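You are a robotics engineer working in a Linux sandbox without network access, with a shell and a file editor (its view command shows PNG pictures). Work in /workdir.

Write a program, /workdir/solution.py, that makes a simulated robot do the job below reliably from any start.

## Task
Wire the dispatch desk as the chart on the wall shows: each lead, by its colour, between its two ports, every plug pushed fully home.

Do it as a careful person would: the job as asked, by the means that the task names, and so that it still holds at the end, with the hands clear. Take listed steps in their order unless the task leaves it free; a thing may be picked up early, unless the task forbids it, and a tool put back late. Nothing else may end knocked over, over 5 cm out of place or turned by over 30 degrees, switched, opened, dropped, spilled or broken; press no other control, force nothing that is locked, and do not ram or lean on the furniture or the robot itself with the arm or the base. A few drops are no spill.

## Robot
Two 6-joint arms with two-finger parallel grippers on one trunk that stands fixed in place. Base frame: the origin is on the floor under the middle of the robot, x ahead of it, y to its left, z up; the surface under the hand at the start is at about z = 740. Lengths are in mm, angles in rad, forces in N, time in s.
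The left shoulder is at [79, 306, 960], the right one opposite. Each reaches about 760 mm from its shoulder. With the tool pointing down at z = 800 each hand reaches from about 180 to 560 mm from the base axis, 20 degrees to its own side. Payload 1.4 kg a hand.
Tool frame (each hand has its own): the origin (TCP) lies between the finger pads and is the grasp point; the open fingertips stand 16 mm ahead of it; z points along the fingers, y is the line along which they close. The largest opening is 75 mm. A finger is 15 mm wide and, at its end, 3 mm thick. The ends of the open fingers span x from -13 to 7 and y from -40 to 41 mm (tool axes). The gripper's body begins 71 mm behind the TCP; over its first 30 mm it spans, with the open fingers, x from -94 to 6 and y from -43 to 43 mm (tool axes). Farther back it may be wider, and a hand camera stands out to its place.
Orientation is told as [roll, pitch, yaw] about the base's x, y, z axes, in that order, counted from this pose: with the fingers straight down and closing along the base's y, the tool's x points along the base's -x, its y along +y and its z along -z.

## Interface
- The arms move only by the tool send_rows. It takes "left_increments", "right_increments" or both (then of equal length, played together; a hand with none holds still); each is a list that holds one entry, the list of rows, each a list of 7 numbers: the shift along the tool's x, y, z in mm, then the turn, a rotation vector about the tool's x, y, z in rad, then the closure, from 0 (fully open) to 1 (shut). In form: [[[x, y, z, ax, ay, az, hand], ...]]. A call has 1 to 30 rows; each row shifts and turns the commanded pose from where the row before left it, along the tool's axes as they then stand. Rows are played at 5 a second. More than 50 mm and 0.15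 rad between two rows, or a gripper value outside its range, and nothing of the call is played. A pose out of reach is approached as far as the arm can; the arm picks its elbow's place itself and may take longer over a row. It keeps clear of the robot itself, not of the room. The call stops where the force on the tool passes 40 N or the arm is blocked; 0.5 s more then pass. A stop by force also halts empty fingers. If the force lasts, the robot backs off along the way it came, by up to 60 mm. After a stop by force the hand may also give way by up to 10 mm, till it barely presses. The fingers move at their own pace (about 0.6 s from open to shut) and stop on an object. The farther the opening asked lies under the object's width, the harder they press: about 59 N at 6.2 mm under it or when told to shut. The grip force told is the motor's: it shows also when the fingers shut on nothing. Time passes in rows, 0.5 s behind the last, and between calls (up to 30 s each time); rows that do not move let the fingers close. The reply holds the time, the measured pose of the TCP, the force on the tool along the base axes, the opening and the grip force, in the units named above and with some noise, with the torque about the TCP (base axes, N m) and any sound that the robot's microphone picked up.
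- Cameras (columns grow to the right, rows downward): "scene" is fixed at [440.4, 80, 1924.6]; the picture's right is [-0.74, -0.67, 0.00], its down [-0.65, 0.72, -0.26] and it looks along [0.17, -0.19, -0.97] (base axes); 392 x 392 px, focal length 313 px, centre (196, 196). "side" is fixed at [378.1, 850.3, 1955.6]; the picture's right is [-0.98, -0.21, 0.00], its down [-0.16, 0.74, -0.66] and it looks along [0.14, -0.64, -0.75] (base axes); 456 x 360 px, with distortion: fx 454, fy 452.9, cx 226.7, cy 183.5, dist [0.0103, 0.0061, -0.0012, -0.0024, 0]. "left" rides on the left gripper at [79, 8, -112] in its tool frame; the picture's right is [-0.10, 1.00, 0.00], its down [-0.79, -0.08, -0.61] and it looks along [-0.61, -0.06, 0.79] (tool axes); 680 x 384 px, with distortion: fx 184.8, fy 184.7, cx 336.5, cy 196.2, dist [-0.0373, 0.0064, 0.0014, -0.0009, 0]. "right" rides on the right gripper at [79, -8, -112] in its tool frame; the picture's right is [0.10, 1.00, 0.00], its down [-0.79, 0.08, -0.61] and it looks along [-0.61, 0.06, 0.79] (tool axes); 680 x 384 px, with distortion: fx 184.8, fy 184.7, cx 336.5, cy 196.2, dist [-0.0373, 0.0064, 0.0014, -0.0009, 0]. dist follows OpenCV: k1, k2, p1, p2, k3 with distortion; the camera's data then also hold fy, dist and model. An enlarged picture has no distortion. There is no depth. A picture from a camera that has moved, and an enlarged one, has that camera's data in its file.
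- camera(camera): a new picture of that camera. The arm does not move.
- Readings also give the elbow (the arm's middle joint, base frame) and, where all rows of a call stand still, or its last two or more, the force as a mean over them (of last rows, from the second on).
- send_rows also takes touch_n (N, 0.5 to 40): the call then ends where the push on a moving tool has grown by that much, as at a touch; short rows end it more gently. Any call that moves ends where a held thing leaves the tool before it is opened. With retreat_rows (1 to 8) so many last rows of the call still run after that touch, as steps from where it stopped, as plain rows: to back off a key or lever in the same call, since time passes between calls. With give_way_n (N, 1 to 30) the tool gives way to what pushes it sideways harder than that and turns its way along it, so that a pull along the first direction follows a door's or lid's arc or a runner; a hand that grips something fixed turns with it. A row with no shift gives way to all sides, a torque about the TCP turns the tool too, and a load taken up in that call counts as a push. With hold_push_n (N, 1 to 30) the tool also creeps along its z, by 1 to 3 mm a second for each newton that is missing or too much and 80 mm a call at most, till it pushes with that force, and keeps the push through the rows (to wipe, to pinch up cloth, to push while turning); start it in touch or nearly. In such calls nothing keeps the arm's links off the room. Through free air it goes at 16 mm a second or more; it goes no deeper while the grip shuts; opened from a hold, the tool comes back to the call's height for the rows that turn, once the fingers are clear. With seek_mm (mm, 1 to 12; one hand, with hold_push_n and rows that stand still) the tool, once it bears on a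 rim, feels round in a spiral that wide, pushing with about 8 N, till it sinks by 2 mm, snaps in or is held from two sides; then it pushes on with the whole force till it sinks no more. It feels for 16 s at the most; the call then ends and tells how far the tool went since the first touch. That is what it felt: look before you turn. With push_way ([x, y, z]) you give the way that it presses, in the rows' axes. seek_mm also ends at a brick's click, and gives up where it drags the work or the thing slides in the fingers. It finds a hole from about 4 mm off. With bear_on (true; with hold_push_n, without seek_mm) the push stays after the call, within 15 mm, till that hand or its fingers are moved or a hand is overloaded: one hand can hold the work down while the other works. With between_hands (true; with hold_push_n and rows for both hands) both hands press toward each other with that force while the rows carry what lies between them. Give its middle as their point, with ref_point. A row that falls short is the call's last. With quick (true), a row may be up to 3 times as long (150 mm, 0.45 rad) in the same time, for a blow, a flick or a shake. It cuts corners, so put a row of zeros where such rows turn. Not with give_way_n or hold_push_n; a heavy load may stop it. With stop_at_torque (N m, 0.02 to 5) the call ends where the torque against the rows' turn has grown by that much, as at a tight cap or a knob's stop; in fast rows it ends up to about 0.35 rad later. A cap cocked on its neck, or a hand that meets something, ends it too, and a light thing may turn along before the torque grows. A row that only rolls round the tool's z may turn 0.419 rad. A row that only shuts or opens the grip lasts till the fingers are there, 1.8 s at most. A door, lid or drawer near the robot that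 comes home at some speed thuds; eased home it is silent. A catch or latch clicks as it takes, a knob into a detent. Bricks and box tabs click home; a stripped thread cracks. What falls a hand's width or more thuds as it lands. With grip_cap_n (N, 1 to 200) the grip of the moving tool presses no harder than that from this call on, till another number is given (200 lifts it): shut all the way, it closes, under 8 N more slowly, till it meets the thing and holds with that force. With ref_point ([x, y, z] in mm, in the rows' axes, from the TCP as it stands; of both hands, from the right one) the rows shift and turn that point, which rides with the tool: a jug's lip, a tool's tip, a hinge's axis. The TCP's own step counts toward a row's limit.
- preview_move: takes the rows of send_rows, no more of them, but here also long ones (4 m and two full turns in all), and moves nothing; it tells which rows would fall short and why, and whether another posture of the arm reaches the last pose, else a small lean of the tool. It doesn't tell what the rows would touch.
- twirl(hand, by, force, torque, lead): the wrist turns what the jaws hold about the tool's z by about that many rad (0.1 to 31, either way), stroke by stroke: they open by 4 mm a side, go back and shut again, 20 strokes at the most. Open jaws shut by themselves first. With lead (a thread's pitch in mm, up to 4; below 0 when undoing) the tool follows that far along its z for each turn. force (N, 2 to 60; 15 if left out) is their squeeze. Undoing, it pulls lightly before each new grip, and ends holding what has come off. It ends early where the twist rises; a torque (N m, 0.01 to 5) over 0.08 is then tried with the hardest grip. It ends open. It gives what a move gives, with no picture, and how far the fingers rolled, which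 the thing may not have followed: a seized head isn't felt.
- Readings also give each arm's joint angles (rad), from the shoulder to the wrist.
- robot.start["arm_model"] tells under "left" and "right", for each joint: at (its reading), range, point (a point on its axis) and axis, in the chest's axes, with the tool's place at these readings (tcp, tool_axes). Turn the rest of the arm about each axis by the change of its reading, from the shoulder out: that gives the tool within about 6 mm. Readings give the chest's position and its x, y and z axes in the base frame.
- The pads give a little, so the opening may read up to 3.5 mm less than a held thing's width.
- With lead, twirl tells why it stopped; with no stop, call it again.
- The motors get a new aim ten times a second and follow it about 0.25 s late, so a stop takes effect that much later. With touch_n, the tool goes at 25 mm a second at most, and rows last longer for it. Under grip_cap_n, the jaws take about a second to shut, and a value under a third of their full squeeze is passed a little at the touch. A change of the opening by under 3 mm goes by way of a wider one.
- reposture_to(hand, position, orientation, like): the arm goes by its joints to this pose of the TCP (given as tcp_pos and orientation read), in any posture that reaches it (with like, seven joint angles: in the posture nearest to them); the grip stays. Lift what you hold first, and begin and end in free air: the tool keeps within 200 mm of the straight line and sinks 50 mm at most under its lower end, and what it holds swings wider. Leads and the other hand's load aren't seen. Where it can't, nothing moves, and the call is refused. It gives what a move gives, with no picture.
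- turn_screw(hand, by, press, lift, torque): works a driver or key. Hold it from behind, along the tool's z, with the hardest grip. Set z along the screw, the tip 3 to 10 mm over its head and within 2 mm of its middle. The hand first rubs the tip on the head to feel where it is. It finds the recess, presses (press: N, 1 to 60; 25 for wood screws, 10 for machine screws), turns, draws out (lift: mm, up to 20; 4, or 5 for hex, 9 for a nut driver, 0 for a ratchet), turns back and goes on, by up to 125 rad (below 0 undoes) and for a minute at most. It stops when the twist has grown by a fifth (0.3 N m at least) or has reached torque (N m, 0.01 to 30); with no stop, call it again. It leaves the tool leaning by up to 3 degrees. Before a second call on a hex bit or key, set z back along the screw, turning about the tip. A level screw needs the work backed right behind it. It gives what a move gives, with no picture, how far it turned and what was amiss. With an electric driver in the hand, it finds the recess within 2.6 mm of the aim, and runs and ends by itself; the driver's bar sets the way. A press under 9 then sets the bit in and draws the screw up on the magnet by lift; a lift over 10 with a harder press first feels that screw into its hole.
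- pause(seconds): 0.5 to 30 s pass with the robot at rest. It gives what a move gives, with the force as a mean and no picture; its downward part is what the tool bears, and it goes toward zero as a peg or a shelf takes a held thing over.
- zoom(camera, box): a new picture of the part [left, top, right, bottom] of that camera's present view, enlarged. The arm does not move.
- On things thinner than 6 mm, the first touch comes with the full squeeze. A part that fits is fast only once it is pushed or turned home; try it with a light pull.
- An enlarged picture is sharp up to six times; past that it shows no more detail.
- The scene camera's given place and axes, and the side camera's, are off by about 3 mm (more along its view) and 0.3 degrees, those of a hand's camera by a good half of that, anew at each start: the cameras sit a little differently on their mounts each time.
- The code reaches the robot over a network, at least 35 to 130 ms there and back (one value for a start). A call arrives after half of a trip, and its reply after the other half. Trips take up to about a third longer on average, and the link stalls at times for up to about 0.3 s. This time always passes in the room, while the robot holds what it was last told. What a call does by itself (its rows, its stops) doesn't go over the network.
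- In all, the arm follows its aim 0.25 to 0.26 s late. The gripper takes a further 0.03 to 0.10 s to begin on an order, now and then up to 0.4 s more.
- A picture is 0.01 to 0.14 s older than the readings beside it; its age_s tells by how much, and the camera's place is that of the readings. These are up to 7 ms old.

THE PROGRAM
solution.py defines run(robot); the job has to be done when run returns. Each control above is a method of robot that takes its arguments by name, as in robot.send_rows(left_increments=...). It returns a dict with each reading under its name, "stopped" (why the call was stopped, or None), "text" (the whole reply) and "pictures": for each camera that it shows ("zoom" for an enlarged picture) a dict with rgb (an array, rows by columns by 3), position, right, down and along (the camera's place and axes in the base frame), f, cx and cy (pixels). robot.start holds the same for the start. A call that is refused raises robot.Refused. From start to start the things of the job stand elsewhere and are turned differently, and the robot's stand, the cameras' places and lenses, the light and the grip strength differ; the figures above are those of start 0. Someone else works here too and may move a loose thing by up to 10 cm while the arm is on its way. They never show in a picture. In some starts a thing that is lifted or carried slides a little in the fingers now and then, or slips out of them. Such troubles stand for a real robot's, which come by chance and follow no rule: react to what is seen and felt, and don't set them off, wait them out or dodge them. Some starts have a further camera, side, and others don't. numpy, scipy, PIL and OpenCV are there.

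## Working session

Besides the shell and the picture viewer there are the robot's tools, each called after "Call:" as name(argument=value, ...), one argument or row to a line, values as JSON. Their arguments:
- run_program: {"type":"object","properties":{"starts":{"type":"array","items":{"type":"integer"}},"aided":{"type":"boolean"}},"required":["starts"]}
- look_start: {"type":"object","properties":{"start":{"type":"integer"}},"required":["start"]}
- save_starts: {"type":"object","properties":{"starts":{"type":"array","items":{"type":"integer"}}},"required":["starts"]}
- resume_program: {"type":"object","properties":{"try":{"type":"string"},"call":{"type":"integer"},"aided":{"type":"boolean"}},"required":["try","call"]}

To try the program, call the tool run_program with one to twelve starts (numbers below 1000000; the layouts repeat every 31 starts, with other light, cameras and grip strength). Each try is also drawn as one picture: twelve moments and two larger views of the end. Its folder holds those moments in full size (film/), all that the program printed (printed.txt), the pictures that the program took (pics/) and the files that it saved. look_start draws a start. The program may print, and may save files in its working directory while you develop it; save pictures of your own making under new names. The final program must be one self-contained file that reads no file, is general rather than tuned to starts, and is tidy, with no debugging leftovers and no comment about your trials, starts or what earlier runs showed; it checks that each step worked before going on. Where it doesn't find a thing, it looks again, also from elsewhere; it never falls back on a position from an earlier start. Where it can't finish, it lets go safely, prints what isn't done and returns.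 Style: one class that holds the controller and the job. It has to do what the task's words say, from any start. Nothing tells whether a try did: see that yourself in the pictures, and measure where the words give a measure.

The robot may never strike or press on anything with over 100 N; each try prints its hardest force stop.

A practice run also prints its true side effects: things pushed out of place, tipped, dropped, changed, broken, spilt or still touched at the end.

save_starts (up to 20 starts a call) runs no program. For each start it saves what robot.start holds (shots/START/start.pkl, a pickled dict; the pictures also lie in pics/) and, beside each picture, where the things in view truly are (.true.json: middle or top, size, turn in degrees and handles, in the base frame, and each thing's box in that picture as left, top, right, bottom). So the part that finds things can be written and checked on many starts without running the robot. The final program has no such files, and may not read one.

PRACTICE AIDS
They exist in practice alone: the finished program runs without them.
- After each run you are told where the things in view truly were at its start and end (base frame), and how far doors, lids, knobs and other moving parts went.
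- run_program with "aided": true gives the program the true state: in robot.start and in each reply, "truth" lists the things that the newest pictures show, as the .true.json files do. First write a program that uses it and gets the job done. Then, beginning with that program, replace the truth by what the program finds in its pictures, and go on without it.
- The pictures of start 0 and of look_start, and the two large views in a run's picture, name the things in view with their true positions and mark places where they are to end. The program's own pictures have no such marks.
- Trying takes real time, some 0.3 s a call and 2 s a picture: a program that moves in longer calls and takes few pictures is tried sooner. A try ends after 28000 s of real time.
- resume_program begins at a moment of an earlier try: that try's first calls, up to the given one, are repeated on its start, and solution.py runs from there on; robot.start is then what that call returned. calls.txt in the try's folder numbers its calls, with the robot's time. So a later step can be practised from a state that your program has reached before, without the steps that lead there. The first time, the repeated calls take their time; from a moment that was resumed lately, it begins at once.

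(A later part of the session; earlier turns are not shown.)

```bash
cd /workdir && sed -n 1,420p src/n_job.py
```

```text
    # ---- finding the devices

    def look_at_front(self, hand, names, slant):
        """Measures the first of these fronts that the hand gets near, which also teaches the filter about the arm."""
        for name, yaw in product(names, (slant, slant / 2)):
            front = apply(self.device(name), (0, 0, DEVICES[name].level))
            tool = leaning(front + about("z", yaw) @ (-115, 0, 25), yaw, 48)
            if self.room(hand, tool) > 0.08 and clearance(apply(tool, hand_shape(75)), self.obstacles()) > 20:
                self.travel(hand, tool)
                picture = self.close_view(hand, front, 320)
                if name not in self.track(hand, picture):
                    self.discover(hand, picture, [name])
                return

    def find_devices(self):
        """Both hands scan the row of devices, and then look at it closely from three sides."""
        self.doubt, unseen = self.first_doubt.copy(), set(DEVICES)
        for across, hand in product((170, 300, 20, 430), self.hands):
            if unseen or across == 170:
                self.park()
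                hand.opening, hand.fingers_seen = 75.0, False
                self.travel(hand, leaning((350, across * hand.side, DESK + 165), 0, 38))
                unseen -= self.discover(hand, self.close_view(hand, apply(self.tool(hand), (-45, 0, 190)), 600), DEVICES)
        for hand in sorted(self.hands, key=lambda each: each.parked):
            row = sorted(self.known, key=lambda name: -hand.side * self.device(name)[1, 3])
            for names, slant in ((row[1:] + row, 45), (row, -45), (row[::-1], -50)):
                self.look_at_front(hand, names, slant * hand.side)
            self.park()
        self.calibrated, self.registered, self.failures = True, False, 0

    # ---- mapping the desk

    def shadows(self, camera, points):
        """The part of a grid of desk points that the obstacles hide from a camera."""
        hidden = np.zeros(points.shape[:2], np.uint8)
        for frame, low, high in self.obstacles():
            spots = cast(camera, apply(frame, corners(*zip(low, high)))) - points[0, 0]
            cv2.fillConvexPoly(hidden, cv2.convexHull(np.int32(spots[:, 1::-1].round())), 1)
        return hidden > 0

    def survey(self):
        """Maps the desk before the devices from above."""
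        self.park()
        fronts = np.array([self.device(name)[:2, 3] for name in self.known])
        points = desk_points(np.round(fronts.min(0) - (310, 230)), np.round(fronts.max(0) + (60, 200)))
        scene = self.robot.start["pictures"]["scene"]
        pixels, tiles = project(scene, apply(inverse(camera_pose(scene)), points)), []
        for own in np.array_split(np.arange(points.shape[1]), 3):
            wide = slice(max(own[0] - 35, 0), own[-1] + 35)
            first, last = pixels[:, wide].min((0, 1)), pixels[:, wide].max((0, 1))
            picture = self.enlarged("scene", (first + last) / 2, len(scene["rgb"]) / (last - first).max())
            tiles.append(Record(picture=picture, own=own, wide=wide))
        self.desk = Record(points=points, tiles=tiles)
        self.draw_map()
        if not self.registered:
            self.register()
            self.draw_map()

    def draw_map(self):
        """Marks the bare desk, its front edge, the part that is free of things and the leads on it."""
        desk, top = self.desk, np.zeros(self.desk.points.shape, np.float32)
        for tile in desk.tiles:
            desk.camera = tile.camera = shifted(camera_pose(tile.picture), (*self.state[self.scene], 0))
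            view = self.view("scene", tile.picture, tile.camera, "black")
            top[:, tile.own] = seen_at(view, view.balanced, desk.points[:, tile.own])
        hidden = self.shadows(desk.camera, desk.points)
        desk.tints = np.log(blur(top, 1.0) / DESK_COLOUR + 0.01)
        desk.bare = (np.ptp(desk.tints, axis=2) < 0.1) & (np.abs(desk.tints[..., 1] + 0.3) < 0.5)
        desk.edge = desk.points[np.argmax(desk.bare.mean(1) > 0.6), 0, 0]
        desk.front = np.median([self.device(name)[0, 3] for name in self.known])
        things = ndimage.maximum_filter(ndimage.uniform_filter(np.float32(desk.bare | hidden), 31) < 0.04, 35)
        desk.free = ~ndimage.maximum_filter(hidden, 7) & ~things & (desk.points[..., 0] >= desk.edge) & top.any(2)
        desk.leads = {colour: np.float32(likeness(top, colour) * desk.free) for colour in CHART}
        desk.plugs = {colour: ndimage.maximum_filter(blur(lead, 3.5) > 0.68, 7) & (lead > 0.5)
                      for colour, lead in desk.leads.items()}

    def register(self):
        """Ties the view from above to the hands' view, by the devices' fronts and the power box's sides."""
        def residual(state):
            moved = state - self.state
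            return np.array([(moved[self.devices[name][:2]] - moved[self.scene]) @ normal - offset
                             for name, normal, offset in edges]) / 3

        desk, edges = self.desk, []
        sides = [(name, self.device(name), 45, ~desk.bare, (inverse(self.device(name)) @ desk.camera)[0, 3] > 0)
                 for name in sorted(self.known)]
        if "power" in self.known:
            box, (_, width, height) = self.device("power"), DEVICES["power"].size
            lid = np.median(self.on_map(desk.tints, cast(desk.camera, apply(box, corners(35, range(-40, 41), height)))), 0)
            sides += [("power", box @ flat(35, way * (width / 2 - 4), -90 * way, 0), 10,
                       np.abs(desk.tints - lid).max(2) < 0.14, True) for way in (1, -1)]
        for name, frame, span, cover, at_top in sides:
            spots = apply(frame, corners(range(-45, 45), np.linspace(-span, span, 15), DEVICES[name].size[2] * at_top))
            profile = self.on_map(cover, cast(desk.camera, spots)).reshape(15, -1).mean(0)
            steps = np.convolve(profile, np.repeat([0.1, -0.1], 10), "valid")
            if steps.max() > 0.6:
                edges.append((name, frame[:2, 0], steps.argmax() - 35.5))
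        if edges:
            self.state, self.doubt, _ = self.revised([self.scene, *self.devices.values()], residual)
        self.registered = True

    def on_map(self, image, points):
        spots = np.atleast_2d(points)[None, :, :2] - self.desk.points[0, 0, :2]
        return sample(np.float32(image), spots[..., ::-1])[0]

    def distance_map(self, colour):
        """How far each place on the desk is from all but the lead of this colour."""
        others = sum(lead for name, lead in self.desk.leads.items() if name != colour)
        return ndimage.distance_transform_edt(self.desk.free & (blur(others, 1.0) < 0.4))

    def unseated(self, colour, camera, plugs):
        """Leaves out those of the plugs seen by a camera that are in a port."""
        seats = cast(camera, np.reshape([middle_of(self.port_pose(port)) for port in self.ports
                                         if port.filled and port.colour == colour], (-1, 3)))
        return [plug for plug in plugs if abs(heading(plug.pose)) > 40
                or (np.linalg.norm(seats - middle_of(plug.pose), axis=1) > 22).all()]

    def search_from_above(self, colour):
        """The loose plugs of a colour in the last survey's pictures."""
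        plugs = []
        for tile, kind in product(self.desk.tiles, {port.kind for port in self.open_ports(colour)}):
            plugs += find_lying(self.view("scene", tile.picture, tile.camera, colour), kind,
                                self.desk.points[:, tile.wide], self.desk.free[:, tile.wide])
        return self.unseated(colour, self.desk.camera, plugs)

    def search_by_hand(self, colour):
        """Looks over the desk with the hand cameras, for plugs that are hidden from above."""
        points, plugs = self.desk.points, []
        for hand in self.hands:
            hand.opening = 75.0
            for y in np.linspace(*points[0, [0, -1], 1], 9)[1::2]:
                if y * hand.side >= 0:
                    self.travel(hand, leaning((self.desk.front - 110, y, DESK + 190), 0, 8))
                    picture = self.close_view(hand, (self.desk.front - 120, y, DESK), 520)
                    self.track(hand, picture)
                    view = self.view(hand.name, picture, self.camera(hand), colour)
                    allowed = (points[..., 0] > self.desk.edge - 10) & ~self.shadows(view.camera, points)
                    for kind in {port.kind for port in self.open_ports(colour)}:
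                        plugs += self.unseated(colour, view.camera, find_lying(view, kind, points, allowed))
            self.park()
        return plugs

    # ---- planning

    def open_ports(self, colour):
        return [port for port in self.ports
                if port.colour == colour and not port.filled and port.device in self.known]

    def partner(self, port):
        return next(other for other in self.ports if other.colour == port.colour and other is not port)

    def lies_under(self, colour, other):
        """Whether a lead is seen in pieces that the other lead joins up."""
        def pieces(mask):
            return (np.bincount(ndimage.label(mask, np.ones((3, 3)))[0][own]) > 40).sum()

        own = self.desk.leads[colour] > 0.3
        cover = ndimage.maximum_filter(self.desk.leads[other] > 0.3, 5) & ndimage.maximum_filter(own, 71)
        return pieces(own | cover) < pieces(own)

    def harm(self, colour, other):
        """How much wiring a lead hinders a loose one: by lifting it, dragging over it or looping over its plugs."""
        own, others = (self.desk.leads[name] + 1e-6 for name in (colour, other))
        first, second = (self.port_pose(port)[:2, 3] for port in self.ports if port.colour == colour)
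        run = np.linspace(-1, 1, 41)[:, None]
        loop = (first + second + (first - second) * np.sin(run * np.pi / 2)) / 2 - (1 - run ** 2) * (140, 0)
        gap = self.on_map(ndimage.distance_transform_edt(blur(others, 3.5) < 0.65), loop).min()
        beyond = np.subtract(*(ndimage.center_of_mass(lead ** 2)[0] for lead in (others, own)))
        return 2 * self.lies_under(colour, other) + ramp(gap, 40, 10) + 0.5 * ramp(beyond, -20, 20)

    def next_lead(self):
        """A lead that is begun comes first, else the first in the order that does the least harm."""
        def cost(order):
            ports = self.open_ports(order[0])
            begun = len(ports) == 1 or any(port.plug_seen is not None for port in ports)
            return sum(harms[pair] for pair in combinations(order, 2)) - 5 * begun + 0.6 * self.setbacks[order[0]]

        loose = [colour for colour in CHART if self.open_ports(colour) and self.setbacks[colour] < 16]
        harms = {pair: self.harm(*pair) for pair in permutations(loose, 2)}
        return min(permutations(loose), key=cost)[0] if loose else None

    def assign(self, colour, plugs):
        """Pairs a lead's open ports with the plugs that are to go into them."""
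        def misfit(port, plug):
            place = middle_of(plug.pose)
            cost = 300 * (1 - plug.merit) + 0.00015 * min(abs(place[1] - self.port_pose(port)[1, 3]), 600) ** 2
            if port.plug_seen is not None:
                cost += 0.4 * min(np.linalg.norm(place - port.plug_seen) - 120, 0)
            return cost + 300 * (1 - plug.merit) * sum(same_plug(plug.pose, old.plug) for old in self.tried if old.phantom)

        options = [[(port, plug) for plug in plugs if plug.kind == port.kind] for port in self.open_ports(colour)]
        choices = [[pair] for pairs in options for pair in pairs]
        if len(options) == 2:
            choices += [[one, other] for one, other in product(*options)
                        if not same_plug(one[1].pose, other[1].pose)]
        return min([[]] + choices, key=lambda choice: sum(misfit(*pair) - 230 for pair in choice))

    def can_plug(self, hand, port, tool_on_plug, margin):
        """Whether a hand that holds a plug like this reaches the port and stays clear of the device."""
        home = self.port_pose(port) @ tool_on_plug
        before = self.port_pose(port) @ pose(None, (-60, 0, 25)) @ tool_on_plug
        shape = apply(home, hand_shape(16))
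        return (self.room(hand, home) > 0.1 + margin / 200 and self.room(hand, before) > 0.03 + margin / 200
                and clearance(shape, self.obstacles()) > margin and shape[:, 2].min() > DESK + 10)

    def can_grasp(self, hand, tool):
        """The joint room of a grasp, and how near the hand comes to things on its way down."""
        room = self.room(hand, tool)
        if room >= 0.06:
            room = min(room, self.room(hand, shifted(tool, UP * HOVER)))
        if room < 0.06:
            return room, -99.0
        shape = apply(tool, hand_shape(28))
        return room, clearance(np.vstack([shape + UP * rise for rise in range(0, 80, 10)]), self.obstacles())

    def clutter(self, colour, kind, plug, at):
        """How much else lies where the fingers would grip a plug; a cable close along it counts 1, a plug more."""
        half = PLUGS[kind].width / 2
        spots = corners(np.arange(-8, 9) - at, np.arange(-half - 9, half + 9.1), 0)
        beside, spots = np.abs(spots[:, 1]) - half, apply(plug, spots)
        cables = sum(self.on_map(lead, spots) * (name != colour or np.sign(beside - 4))
                     for name, lead in self.desk.leads.items())
        plugs = sum(self.on_map(thick, spots) for name, thick in self.desk.plugs.items() if name != colour)
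        weights = ramp(beside, 9, 4) * (beside > -2) / 65
        return min(2.0, ramp(cables, 0.3, 0.8) @ weights) + 8 * plugs @ weights

    def best_grasp(self, port, plug):
        """The best way to take a plug: fit for plugging if that can be had, else for laying it aside."""
        level = lying(plug.kind, middle_of(plug.pose), heading(plug.pose))
        clutter = {at: self.clutter(port.colour, plug.kind, level, at) for at in (GRIP_AT, 23, 14, 7)}
        tried = [old for old in self.tried if old.port.colour == port.colour and same_plug(level, old.plug)]
        options = []
        for hand, lean, yaw, at, tilt in product(self.hands, (LEAN, LEAN + 6, 20, 0, -20), (0, 180), clutter,
                                                 (0, 14, -14)):
            on_plug = grasp_on(PLUGS[plug.kind].height, yaw, lean, at)
            tool = level @ pose(about("x", tilt)) @ on_plug
            room, space = self.can_grasp(hand, tool)
            if space < 0:
                continue
            crowded = clutter[at] >= 0.25
            direct = (lean >= LEAN and yaw == 0 and at >= GRIP_AT and not (crowded and plug.kind == "barrel")
                      and self.can_plug(hand, port, on_plug, 7.0))
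            way = (hand.name, lean, yaw, at, tilt)
            cost = (abs(at - GRIP_AT) * 4 + lean - LEAN + 150 * clutter[at] + 6 * abs(tilt) if direct else
                    110 + abs(at - 14) + abs(lean - 10) / 2 + yaw / 3 + 60 * clutter[at] + 3 * abs(tilt))
            cost += 300 * max(0, 0.18 - room) + 10 * max(0, 14 - space)
            cost += sum(12 * sum(new == before for new, before in zip(way, old.way)) for old in tried)
            options.append(Record(hand=hand, port=port, way=way, plug=level, tool=tool, cost=cost, phantom=False,
                                  gap=6.0 if clutter[at] > 0.03 else 10.0, crowded=crowded))
        return min(options, key=lambda grasp: grasp.cost, default=None)

    def next_grasp(self, pairs):
        """Chooses among a lead's plugs; the end that pulls the other after it is the better."""
        grasps = [grasp for grasp in (self.best_grasp(*pair) for pair in pairs) if grasp and grasp.cost < 400]
        return min(grasps, default=None, key=lambda grasp: grasp.cost - sum(
            np.linalg.norm(middle_of(plug.pose) - self.port_pose(grasp.port)[:3, 3])
            for port, plug in pairs if port is not grasp.port))

    def resting_place(self, hand, port):
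        """Where to lay the held plug so that a hand can take it for plugging.

        Its cable may turn it back some way. One that is held on its side is set on an edge, to fall flat.
        """
        on_plug, here = inverse(self.held(hand)), hand.plug.taken_from
        wanted = grasp_on(PLUGS[port.kind].height, 0, LEAN, GRIP_AT)
        takers = [taker for taker in self.hands if self.room(taker, self.port_pose(port) @ wanted) > 0.12]
        before = apply(self.port_pose(port), (-130, 0, 0))[:2]
        anchor = apply(self.port_pose(self.partner(port)), (-TAIL - 30, 0, 0))[:2]
        spots = corners(np.arange(self.desk.edge + 90, self.desk.front - 75, 11),
                        self.desk.points[0, 80:-80:17, 1], 0)[:, :2]
        moves = spots - middle_of(here)[:2]
        costs = (0.4 * np.linalg.norm(moves, axis=1) + 0.4 * np.maximum(0, -moves @ here[:2, 0])
                 + 0.35 * np.linalg.norm(spots - before, axis=1)
                 + 4 * np.maximum(0, 32 - self.on_map(self.distance_map(port.colour), spots)))
        if self.partner(port).filled:
            slack = max(np.linalg.norm(place - anchor) for place in (middle_of(here)[:2], before))
            costs += 8 * np.maximum(0, np.linalg.norm(spots - anchor, axis=1) - max(slack - 30, 150))
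        options = []
        for index, yaw, roll in product(np.argsort(costs)[:180:3], range(-120, 121, 20),
                                        (38, -38) if hand.plug.on_side else (0,)):
            spot = lying(port.kind, spots[index], yaw, 0, 90 + np.sign(roll) * 90 - roll if roll else 0)
            room, space = self.can_grasp(hand, spot @ on_plug)
            if space < 14:
                continue
            level = lying(port.kind, spots[index], yaw)
            trailing = np.degrees(np.arctan2(*(spots[index] - apply(here, (-125, 0, 0))[:2])[::-1]))
            sprung = lying(port.kind, spots[index], yaw + np.clip(0.7 * wrap(trailing - yaw), -27, 27))
            ease = np.mean([min(0.4, max([self.room(taker, plug @ wanted) for taker in takers], default=0))
                            for plug in (level, sprung)])
            ease -= max(0, 18 - clearance(apply(level @ wanted, hand_shape(28)), self.obstacles())) / 30
            untwists = roll * (level[:2, 1] @ (anchor - spots[index])) * (-1) ** (port.rolls // 2) <= 0
            options.append((costs[index] + 0.5 * abs(wrap(yaw - heading(here))) + 0.1 * abs(yaw)
                            + 400 * (0.4 - ease) + 200 * max(0, 0.15 - room) + 150 * (not untwists)
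                            + 150 * self.clutter(port.colour, port.kind, level, GRIP_AT), spot))
        return min(options, key=lambda option: option[0], default=(0, here))[1]

    # ---- taking a plug and laying it down

    def look_at_lying(self, hand, colour, kinds, guess):
        """The plug that a hand sees near a guess; one that points the other way has to fit clearly better."""
        view = self.view(hand.name, self.close_view(hand, middle_of(guess), 150), self.camera(hand), colour)
        best = None
        for yaws, handicap in ((range(-24, 25, 6), 0.0), ((170, 180, 190), 0.12)):
            fits = [fit_lying(view, kind, [lying(kind, middle_of(guess), heading(guess) + yaw) for yaw in yaws],
                              grid((26, 1.3), (26, 1.3), (0, 1))) for kind in kinds]
            if max(fit.merit for fit in fits) < 0.96:
                fits = [fit_tilted(view, fit) for fit in fits]
            fit = max(fits, key=lambda each: each.merit)
            if not best or fit.merit > best.merit + handicap:
                best = fit
            if best.merit > 0.85:
                break
        return best

    def line_up(self, grasp, kinds):
        """Looks at a plug from just above its grasp, twice if it lies off; returns it and how to grip it."""
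        hand, colour, tool, guess = grasp.hand, grasp.port.colour, grasp.tool, grasp.plug
        hand.opening = 40.0
        for lowest in (80.0, 0.0):
            self.travel(hand, shifted(tool, UP * HOVER), lowest)
            if not hand.fingers_seen:
                self.look_at_fingers(hand)
            plug = self.look_at_lying(hand, colour, kinds, guess)
            (direction, pitch, roll), (_, lean, yaw, at, tilt) = attitude(plug.pose), grasp.way
            if plug.merit < 0.6 or abs(wrap(direction - heading(guess))) > 90:
                grasp.phantom = True
                raise RuntimeError(f"the {colour} plug does not lie as it was seen")
            plug.across, plug.height = PLUGS[plug.kind].width, PLUGS[plug.kind].height
            if abs(roll) > 55:
                plug.across, plug.height, roll = plug.height, plug.across, roll - np.sign(roll) * 90
            if abs(roll) > 14:
                tilt = np.clip(roll - np.sign(roll) * 10, -30, 30)
            on_plug = grasp_on(plug.height - 2 * HIGH_GRIP * grasp.crowded, yaw, lean, at)
            tool, guess = turned(middle_of(plug.pose), direction, np.clip(pitch - 5, 0, 15), tilt) @ on_plug, plug.pose
            if self.room(hand, tool) < 0.01:
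                raise RuntimeError(f"the {colour} plug lies out of the wrist's reach")
            if np.linalg.norm(twist_between(self.tool(hand), shifted(tool, UP * HOVER)) / spread(14, 12)) < 1:
                break
        return plug, on_plug, tool, plug.across + grasp.gap + abs(roll - tilt) / 6

    def descend(self, hand, tool, lowest=-14.0):
        """Lowers the tool through a pose until it bears lightly on something; returns how far above it ends."""
        rise = self.tool(hand)[2, 3] - tool[2, 3]
        for _ in range(16):
            self.steer(hand, shifted(tool, UP * max(min(rise - 3.5, 0.55 * rise), lowest)), max(3.0, rise / 5))
            before, rise = rise, self.tool(hand)[2, 3] - tool[2, 3]
            bearing = self.readings[f"{hand.name}_wrist_force"][2]
            if bearing > (2.8 if before - rise < 1.7 else 5.0):
                self.command(hand, self.read_angles(hand) + self.tension(hand) * 2 / bearing)
                break
            if rise < lowest + 0.9:
                break
        return rise

    def reach_down(self, hand, tool, opening, level=DESK):
        """Sets the fingertips on what lies at this level, the tool having this pose as seen from above."""
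        hand.opening = opening
        tool = shifted(tool, UP * (level - apply(tool, hand_shape(round(opening)))[:, 2].min()))
        rise = self.descend(hand, tool)
        if rise > 8.5:
            raise RuntimeError("something lies under the fingers")
        return shifted(tool, UP * rise)

    def close_on(self, hand, expected):
        """Grips a plug; where more is caught, the fingers slide down close along it and grip again."""
        width = self.grip(hand, 0.0)
        if width > expected - 0.4:
            self.grip(hand, width + 7)
            tool = self.tool(hand)
            self.command(hand, self.angles_for(hand, shifted(tool, UP * 8)))
            self.grip(hand, expected + 2.5)
            self.command(hand, self.angles_for(hand, shifted(tool, -UP * 3)), 4.0)
            width = self.grip(hand, 0.0)
        return width + PAD_GIVE

    def take(self, grasp):
        """Grips a plug and lifts it; returns the port that this plug turns out to be for.

        Where it lies crowded, the fingers feel for its top and grip it above the cables beside it.
        """
        hand, colour = grasp.hand, grasp.port.colour
        ports = {port.kind: port for port in self.open_ports(colour) + [grasp.port]}
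        plug, on_plug, tool, opening = self.line_up(grasp, ports)
        if grasp.crowded:
            on_top = self.reach_down(hand, tool, 2.0, DESK + plug.height)
            self.command(hand, self.angles_for(hand, shifted(on_top, UP * 8)))
            self.grip(hand, opening)
            self.descend(hand, shifted(on_top, UP * (HIGH_GRIP - plug.height)), 0.0)
        else:
            self.reach_down(hand, tool, opening)
        width = self.close_on(hand, plug.across)
        if not 8.5 < width < 21:
            raise RuntimeError(f"the fingers did not close on the {colour} plug")
        misfit, kind, on_side = min((abs(size - width) + 0.5 * (kind != plug.kind), kind, on_side) for kind in ports
                                    for on_side, size in enumerate((PLUGS[kind].width, PLUGS[kind].height)))
        if misfit > 1.4:
            kind, on_side = plug.kind, plug.across < plug.height
        gripped = self.tool(hand) @ inverse(on_plug) @ pose(about("x", 90 * on_side))
        gripped[2, 3] += np.clip((middle_of(plug.pose) - middle_of(gripped))[2] / 2, -2, 1)
        hand.plug = Record(colour=colour, kind=kind, on_side=on_side, crowded=grasp.crowded, taken_from=gripped, views={},
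                           square=misfit <= 1.4 and not on_side and not (grasp.crowded and kind == "barrel"),
                           in_camera=inverse(self.camera(hand)) @ gripped)
        self.command(hand, self.angles_for(hand, shifted(self.tool(hand), UP * HOVER)), 12.0)
        self.check_hold(hand)
        return ports[kind]

    def measure_hold(self, hand, where, least, picture=None):
        """Fits the plug between the fingers, anew if it has slid, and keeps a fit that scores well enough."""
        plug = hand.plug
        picture = picture or self.close_view(hand, middle_of(self.camera(hand) @ plug.in_camera), 75)
        view = plug.views[where] = self.view(hand.name, picture, pose(), plug.colour)
        for _ in range(3):
            prior = plug.in_camera
            fit = fit_held(view, [other for other in plug.views.values() if other is not view], plug.kind, prior)
            if fit.score > least:
                plug.in_camera = fit.pose
            if np.linalg.norm(twist_between(prior, plug.in_camera)[3:]) < 0.07:
                break
        return fit.score
```

```bash
cd /workdir && sed -n 420,790p src/n_job.py
```

```text
        return fit.score

    def let_go(self, hand):
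        """Opens the fingers a little and draws them back."""
        hand.plug = None
        self.grip(hand, np.clip(self.readings[f"{hand.name}_opening"] + 12, 20.0, 40.0))
        drawn = self.tool(hand) @ pose(None, (0, 0, -24))
        back, up = (self.angles_for(hand, tool) for tool in (drawn, shifted(drawn, UP * 22)))
        self.play(hand, self.ramp_to(hand, joint_angles(hand.arm, hand.aim), back, 9.0)
                  + self.ramp_to(hand, back, up, 12.0))

    def lay_down(self, hand, port):
        """Lays the held plug in a good place, or as far on the way there as it gets."""
        spot = self.resting_place(hand, port)
        tool = spot @ inverse(self.held(hand))
        port.rolls += hand.plug.on_side
        port.plug_seen = middle_of(spot)
        try:
            self.travel(hand, shifted(tool, UP * 20))
        except RuntimeError:
            tool = shifted(self.tool(hand), UP * (tool - self.tool(hand))[2, 3])
            raise
        finally:
            if hand.plug:
                self.descend(hand, tool)
                self.let_go(hand)

    def overhang(self, colour):
        """Where a lead's cable runs over the desk's front edge, if it does."""
        spots = find_cable(self.desk.leads[colour], self.desk.points)[0]
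        inward = spots[:, 0] - self.desk.edge
        for spot in spots[inward < 11]:
            if (np.linalg.norm(spots[inward > 22] - spot, axis=1) < 45).any():
                return spot
        return None

    def cable_grasp(self, colour, end):
        """A hand, a pose of its tool and a place for gripping a lead's cable near its loose end."""
        spots, directions = find_cable(self.desk.leads[colour], self.desk.points)
        costs = (np.abs(np.linalg.norm(spots - end, axis=1) - 45 - 12 * (self.setbacks[colour] % 3))
                 + 8 * np.maximum(0, 16 - self.on_map(self.distance_map(colour), spots)))
        seats = [self.port_pose(port)[:3, 3] for port in self.ports if port.filled and port.colour == colour]
        for index in np.argsort(costs)[::6]:
            if all(np.linalg.norm(spots[index] - seat) > 120 for seat in seats):
                for lean, hand, yaw in product((0, 20, -20), self.hands, (0, 180)):
                    tool = flat(*spots[index, :2], directions[index] + yaw) @ grasp_on(0, 0, lean, 0)
                    room, space = self.can_grasp(hand, tool)
                    if room > 0.2 and space > 12:
                        return hand, tool, spots[index]
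        raise RuntimeError(f"the {colour} lead is out of reach")

    def tug_goal(self, hand, tool, spot, end, port):
        """Where to take a gripped cable so that its loose end trails into the open."""
        goals = corners(self.desk.front - np.arange(90, 180, 20), spot[1] + np.arange(-180, 181, 20), spot[2])
        trail, lengths = np.linalg.norm(end - spot), np.linalg.norm(end - goals, axis=1) + 1
        ends = goals + (end - goals) * (trail / lengths)[:, None]
        costs = (np.abs(lengths - trail - (200 if end[0] < self.desk.edge + 11 else 70))
                 + 3 * np.maximum(0, 35 - self.on_map(self.distance_map(port.colour), ends)))
        if self.partner(port).filled:
            anchor = apply(self.port_pose(self.partner(port)), (-TAIL - 10, 0, 0))
            costs += 8 * np.maximum(0, np.linalg.norm(goals - anchor, axis=1) - 0.92 * np.linalg.norm(spot - anchor))
        for goal in goals[np.argsort(costs)]:
            if self.can_grasp(hand, shifted(tool, goal - spot))[1] > 12:
                return shifted(tool, goal - spot)
        return tool

    def tug(self, colour, end):
        """Draws a lead by its cable into the open, when the plug at this end cannot be seen or taken."""
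        hand, tool, spot = self.cable_grasp(colour, end)
        hand.opening = 40.0
        self.travel(hand, shifted(tool, UP * HOVER))
        view = self.view(hand.name, self.close_view(hand, spot, 150), self.camera(hand), colour)
        points = desk_points(spot - 35, spot + 35) - UP * 3.5
        seen = find_cable(seen_at(view, view.like, points), points)[0] - spot
        if len(seen) == 0:
            raise RuntimeError(f"the {colour} cable does not lie where it was seen")
        tool = shifted(tool, seen[np.linalg.norm(seen, axis=1).argmin()] * (1, 1, 0))
        goal = self.tug_goal(hand, tool, spot, end, self.open_ports(colour)[0])
        self.reach_down(hand, tool, 15.0)
        self.grip(hand, 0.0)
        self.travel(hand, shifted(goal, UP * 12), 100.0)
        self.let_go(hand)
        for port in self.open_ports(colour):
            port.plug_seen = None

    # ---- plugging

    def tip(self, hand, port):
        """Where the held plug's tip is: how deep in the port, and how far left of it and above it."""
        return apply(inverse(self.port_pose(port)) @ self.tool(hand) @ self.held(hand),
                     (PLUGS[port.kind].tip[0], 0, 0))

    def tool_at(self, hand, port, tip):
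        """The tool's pose that holds the plug square to its port, with the tip at this place."""
        return (self.port_pose(port) @ pose(None, np.subtract(tip, (PLUGS[port.kind].tip[0], 0, 0)))
                @ inverse(self.held(hand)))

    def line_of_sight(self, hand):
        """The way from the camera to the held plug's tip, in the plug's axes, per mm of depth."""
        way = (PLUGS[hand.plug.kind].tip[0], 0, 0) - inverse(hand.plug.in_camera)[:3, 3]
        return way / way[0]

    def look_at_port(self, hand, port, width, fresh=None):
        """Measures the port's front; returns the picture."""
        picture = self.close_view(hand, apply(self.port_pose(port), (0, 0.2 * port.across, -8)), width)
        if port.device not in self.track(hand, picture, fresh) and not fresh:
            self.loosen(self.devices[port.device], (12, 12, 6))
            if port.device not in self.track(hand, picture):
                return None
        return picture

    def bring(self, hand, port, lowest):
        """Carries the plug to a place beside its port, from where the front is measured."""
        side = np.sign(apply(inverse(self.port_pose(port)), self.port_pose(self.partner(port))[:3, 3])[1])
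        self.loosen(self.devices[port.device], (1, 1, 0.5))
        for tip in ((-48, 32 * side, 22), (-48, -32 * side, 36)):
            self.travel(hand, self.tool_at(hand, port, tip), lowest)
            picture = self.look_at_port(hand, port, 240)
            if picture:
                self.measure_hold(hand, "beside the port", 1.1, picture)
                return
        self.calibrated = False
        raise RuntimeError(f"the {port.device} is not where it was")

    def off_course(self, hand, port, offset):
        """How far the tip is from the camera's line of sight to a point of the port's mouth."""
        tip = self.tip(hand, port)
        return tip - offset - tip[0] * self.line_of_sight(hand)

    def advance(self, hand, port, step, correction=(0, 0, 0)):
        """Moves the aim on by a step in the port's axes; the three big joints alone add a correction."""
        tool, way = self.tool(hand), self.port_pose(port)[:3, :3]
        change = self.angles_for(hand, shifted(tool, way @ step)) - self.angles_for(hand, tool)
        _, axes, points = arm_chain(hand.arm, joint_angles(hand.arm, tool))
        change[:3] += np.linalg.solve(np.cross(axes, tool[:3, 3] - points)[:3].T, way @ correction)
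        self.ease(hand, joint_angles(hand.arm, hand.aim) + change, 4.0)

    def aim(self, hand, port, offset):
        """Moves the tip up to the mouth of the port, and comes up anew until pictures show it on course.

        It goes along the camera's line of sight, so that an error in the plug's distance does no harm,
        and in even steps, so that the play and the friction of the joints stay taken up the same way.
        """
        def miss():
            return np.abs(self.off_course(hand, port, offset)).max()

        def glide(depth):
            for _ in range(6):
                if self.tip(hand, port)[0] < depth - 1.4:
                    self.advance(hand, port, 2.8 * self.line_of_sight(hand), -0.6 * self.off_course(hand, port, offset))

        for again in range(4):
            for depth, pace in ((-29, 12.0), (-21, 4.0), (-15, 4.0)):
                self.steer(hand, self.tool_at(hand, port, offset + depth * self.line_of_sight(hand)), pace)
            glide(-9.5)
            self.measure_hold(hand, "before the port", 1.1, self.look_at_port(hand, port, 140, port.device))
            if not self.can_plug(hand, port, inverse(self.held(hand)), -3.0):
                raise RuntimeError(f"the {port.colour} plug has slid in the fingers")
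            askew = np.linalg.norm(twist_between(self.tool(hand), self.tool_at(hand, port, offset))[3:])
            if again == 3 or (miss() < 2.8 and askew < 0.06):
                unsure = miss() > 1.2
                glide(-3.5)
                if unsure:
                    self.look_at_port(hand, port, 140, port.device)
                if miss() < 1.1 + 0.2 * again:
                    return

    def feed(self, hand, port, offset):
        """Goes on until the tip meets resistance."""
        correction = -0.6 * self.off_course(hand, port, offset)
        for depth in np.arange(self.tip(hand, port)[0], 12, 3):
            self.advance(hand, port, 3 * self.line_of_sight(hand) * (1, depth < 1.5, depth < 1.5), correction)
            correction = np.zeros(3)
            if self.tip(hand, port)[0] < depth + 0.5:
                break

    def press(self, hand, port, push, down=0.0):
        """Winds up the soft joints so that the tip pushes into the port and down, the plug staying square."""
        tool = self.tool_at(hand, port, self.tip(hand, port))
        force = self.port_pose(port)[:3, :3] @ (push, 0, -down)
        point = apply(self.held(hand), (PLUGS[port.kind].tip[0] - 2, 0, 0))
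        angles = (self.angles_for(hand, tool)
                  + joint_torques(hand.arm, joint_angles(hand.arm, tool), force, point) / STIFFNESS)
        played = self.play(hand, self.ramp_to(hand, joint_angles(hand.arm, hand.aim), angles, 40.0))
        self.check_hold(hand)
        return played

    def push_home(self, hand, port):
        """Pushes ever harder, and also down so that the device stays put; returns whether it snapped."""
        self.heard.discard("snap")
        first = self.tip(hand, port)
        for push in (5, 8, 11, 13, 15, 17, 19, 21):
            played = self.press(hand, port, push, 1.1 * (push - 5))
            moved = self.tip(hand, port) - first
            depth = moved[0] - FLEX * (push - 3)
            if ("snap" in self.heard or not played or abs(moved[1]) > 5 or moved[2] < -5
                    or depth > PLUGS[port.kind].tip[0] + 2 or (push >= 13 and depth < 0.7)):
                break
        self.press(hand, port, 0.0)
        self.loosen(self.devices[port.device], (2, 1.5, 1))
        return "snap" in self.heard

    def back_out(self, hand, port):
        """Pulls lightly; returns whether the plug came free, which one that is home does not."""
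        first = self.tip(hand, port)[0]
        for pull in (2.0, 3.5, 5.0, 6.5, 8.0):
            self.press(hand, port, -pull, -0.7 * pull)
            if self.tip(hand, port)[0] + FLEX * pull < first - 4:
                self.command(hand, self.angles_for(hand, self.tool_at(hand, port, (-30, 0, 10))), 15.0)
                return True
        self.press(hand, port, 0.0)
        return False

    def grip_in_port(self, hand, port, plug, shifts):
        """Grips a plug that hangs in its port, the tool coming by way of these shifts."""
        on_plug = grasp_on(PLUGS[port.kind].height, 0, LEAN, GRIP_AT)
        hand.plug = None
        self.grip(hand, PLUGS[port.kind].width + 12)
        for shift in shifts:
            self.steer(hand, plug @ pose(None, shift) @ on_plug, 15.0)
        self.grip(hand, 0.0)
        hand.plug = Record(colour=port.colour, kind=port.kind, on_side=False, crowded=False, taken_from=plug, views={},
                           in_camera=inverse(on_plug @ self.camera_on_tool(hand)))
        self.check_hold(hand)

    def seat(self, hand, port):
        """Pushes the plug home and lets go, or else draws it out; one that jams is gripped anew, squarely."""
        for again in (False, True):
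            if again:
                self.grip_in_port(hand, port, self.port_pose(port) @ pose(None, (-4, 0, 0)), [(0, 0, 0)] * 2)
            if self.push_home(hand, port):
                break
            if self.back_out(hand, port):
                return
        port.filled, port.plug_seen, self.failures = True, None, 0
        self.let_go(hand)

    def plug_in(self, hand, port):
        for again in range(3):
            if again:
                self.measure_hold(hand, "drawn back", 0.9)
            offset = AIMS[port.misses % len(AIMS)]
            self.bring(hand, port, 0 if again else 75 if self.partner(port).filled or port.colour in SHORT_LEADS else 110)
            self.aim(hand, port, offset)
            self.feed(hand, port, offset)
            self.seat(hand, port)
            if port.filled:
                return
            port.misses += 1
            self.failures += 1
        raise RuntimeError(f"the {port.colour} plug did not go into the {port.device}")

    # ---- checking the plugs that are in

    def shows_plug(self, port):
        """Whether the last survey shows the lead's colour before this port."""
        spots = apply(self.port_pose(port), corners(range(-28, -13, 2), (-3, 0, 3), 3)
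                      + grid((0, 1), (14, 2), (0, 1))[:, None])
        views = [self.view("scene", tile.picture, tile.camera, port.colour) for tile in self.desk.tiles]
        return max(seen_at(view, view.like, spots).mean(1).max() for view in views) > 0.6

    def inspect(self, port):
        """Looks closely at a plug that may have come loose, and pushes it home again if it still hangs in."""
        on_plug = grasp_on(PLUGS[port.kind].height, 0, LEAN, GRIP_AT)
        hand = max(self.hands, key=lambda each: self.room(each, self.port_pose(port) @ on_plug))
        if not all(other.parked for other in self.hands if other is not hand):
            self.park()
        hand.opening, port.inspected = 40.0, True
        self.travel(hand, self.port_pose(port) @ pose(None, (-25, 0, 75)) @ on_plug)
        picture = self.look_at_port(hand, port, 200)
        if not picture:
            self.calibrated = False
            raise RuntimeError(f"the {port.device} is not where it was")
        home = self.port_pose(port)
        score, plug = search_plug(self.view(hand.name, picture, self.camera(hand), port.colour), port.kind,
                                  [home @ pose(None, (-5, 0, 0))], grid((7, 0.5), (2, 0.5), (0, 1)) @ home[:3, :3].T)[0]
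        if score < 0.2:
            port.filled = False
        elif (inverse(home) @ plug)[0, 3] < -2.5:
            port.filled = False
            self.grip_in_port(hand, port, plug, ((-10, 0, 25), (-3, 0, 8), (0, 0, 0)))
            self.seat(hand, port)
            if hand.plug:
                self.lay_down(hand, port)

    def check_plugs(self):
        """Inspects the plugs that are in doubt; returns whether there were any."""
        if "pop" in self.heard:
            self.heard.discard("pop")
            self.in_doubt = [port for port in self.ports if port.filled]
        self.in_doubt = self.in_doubt or [port for port in self.ports
                                          if port.filled and not port.inspected and not self.shows_plug(port)]
        any_in_doubt = bool(self.in_doubt)
        self.in_doubt.sort(key=lambda port: self.port_pose(port)[1, 3])
        while self.in_doubt:
            self.inspect(self.in_doubt.pop())
        return any_in_doubt

    # ---- the job

    def handle(self, grasp):
        """Takes one plug, and plugs it in or lays it where it can be taken for that."""
        hand = grasp.hand
        self.tried.append(grasp)
        port = self.take(grasp)
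        try:
            if hand.plug.square and self.can_plug(hand, port, inverse(self.held(hand)), 0.0):
                self.measure_hold(hand, "lifted", 0.6)
                if self.can_plug(hand, port, inverse(self.held(hand)), 1.0):
                    self.plug_in(hand, port)
        finally:
            if hand.plug:
                self.lay_down(hand, port)

    def work_on(self, colour):
        """Brings a lead one step on: takes one of its plugs, or else tugs it to where that can be done."""
        self.setbacks[colour] += 1
        for search in (self.search_from_above, self.search_by_hand):
            pairs = self.assign(colour, search(colour))
            ends = [middle_of(plug.pose) for _, plug in pairs if plug.merit > 0.75]
            hanging = self.overhang(colour) if len(ends) < len(self.open_ports(colour)) else None
            if hanging is not None and not (ends and self.setbacks[colour] % 3 == 0):
                return self.tug(colour, hanging)
            grasp = self.next_grasp(pairs)
            if grasp:
                return self.handle(grasp)
            if ends:
                return self.tug(colour, ends[self.setbacks[colour] % len(ends)])
        spots = find_cable(self.desk.leads[colour], self.desk.points)[0]
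        if len(spots) == 0:
            raise RuntimeError(f"the {colour} lead is nowhere on the desk")
        return self.tug(colour, spots[len(spots) * (self.setbacks[colour] % 4) // 4])

    def step(self):
        """Looks at the desk and does the next thing; returns whether there was anything to do."""
        if not self.calibrated or self.failures >= 4:
            self.find_devices()
        if not self.known:
            return False
        self.survey()
        if self.check_plugs():
            return True
        colour = self.next_lead()
        if colour:
            self.work_on(colour)
        return bool(colour)

    def attempt(self, action, *arguments):
        """Returns what an action returns, or None after telling why it did not work out."""
        try:
            return action(*arguments)
        except (RuntimeError, self.robot.Refused) as setback:
            print(f"Setback: {setback}.")
            self.failures += 1
            return None

    def run(self):
        for _ in range(80):
            busy = self.attempt(self.step)
            if busy is None:
                for hand in self.hands:
                    if not hand.parked:
                        self.attempt(self.let_go, hand)
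            elif not busy:
                break
        self.attempt(self.park)
        for port in self.ports:
            if not port.filled:
                print(f"Not done: the {port.colour} lead is not in the {port.device}'s {port.label} port.")
```

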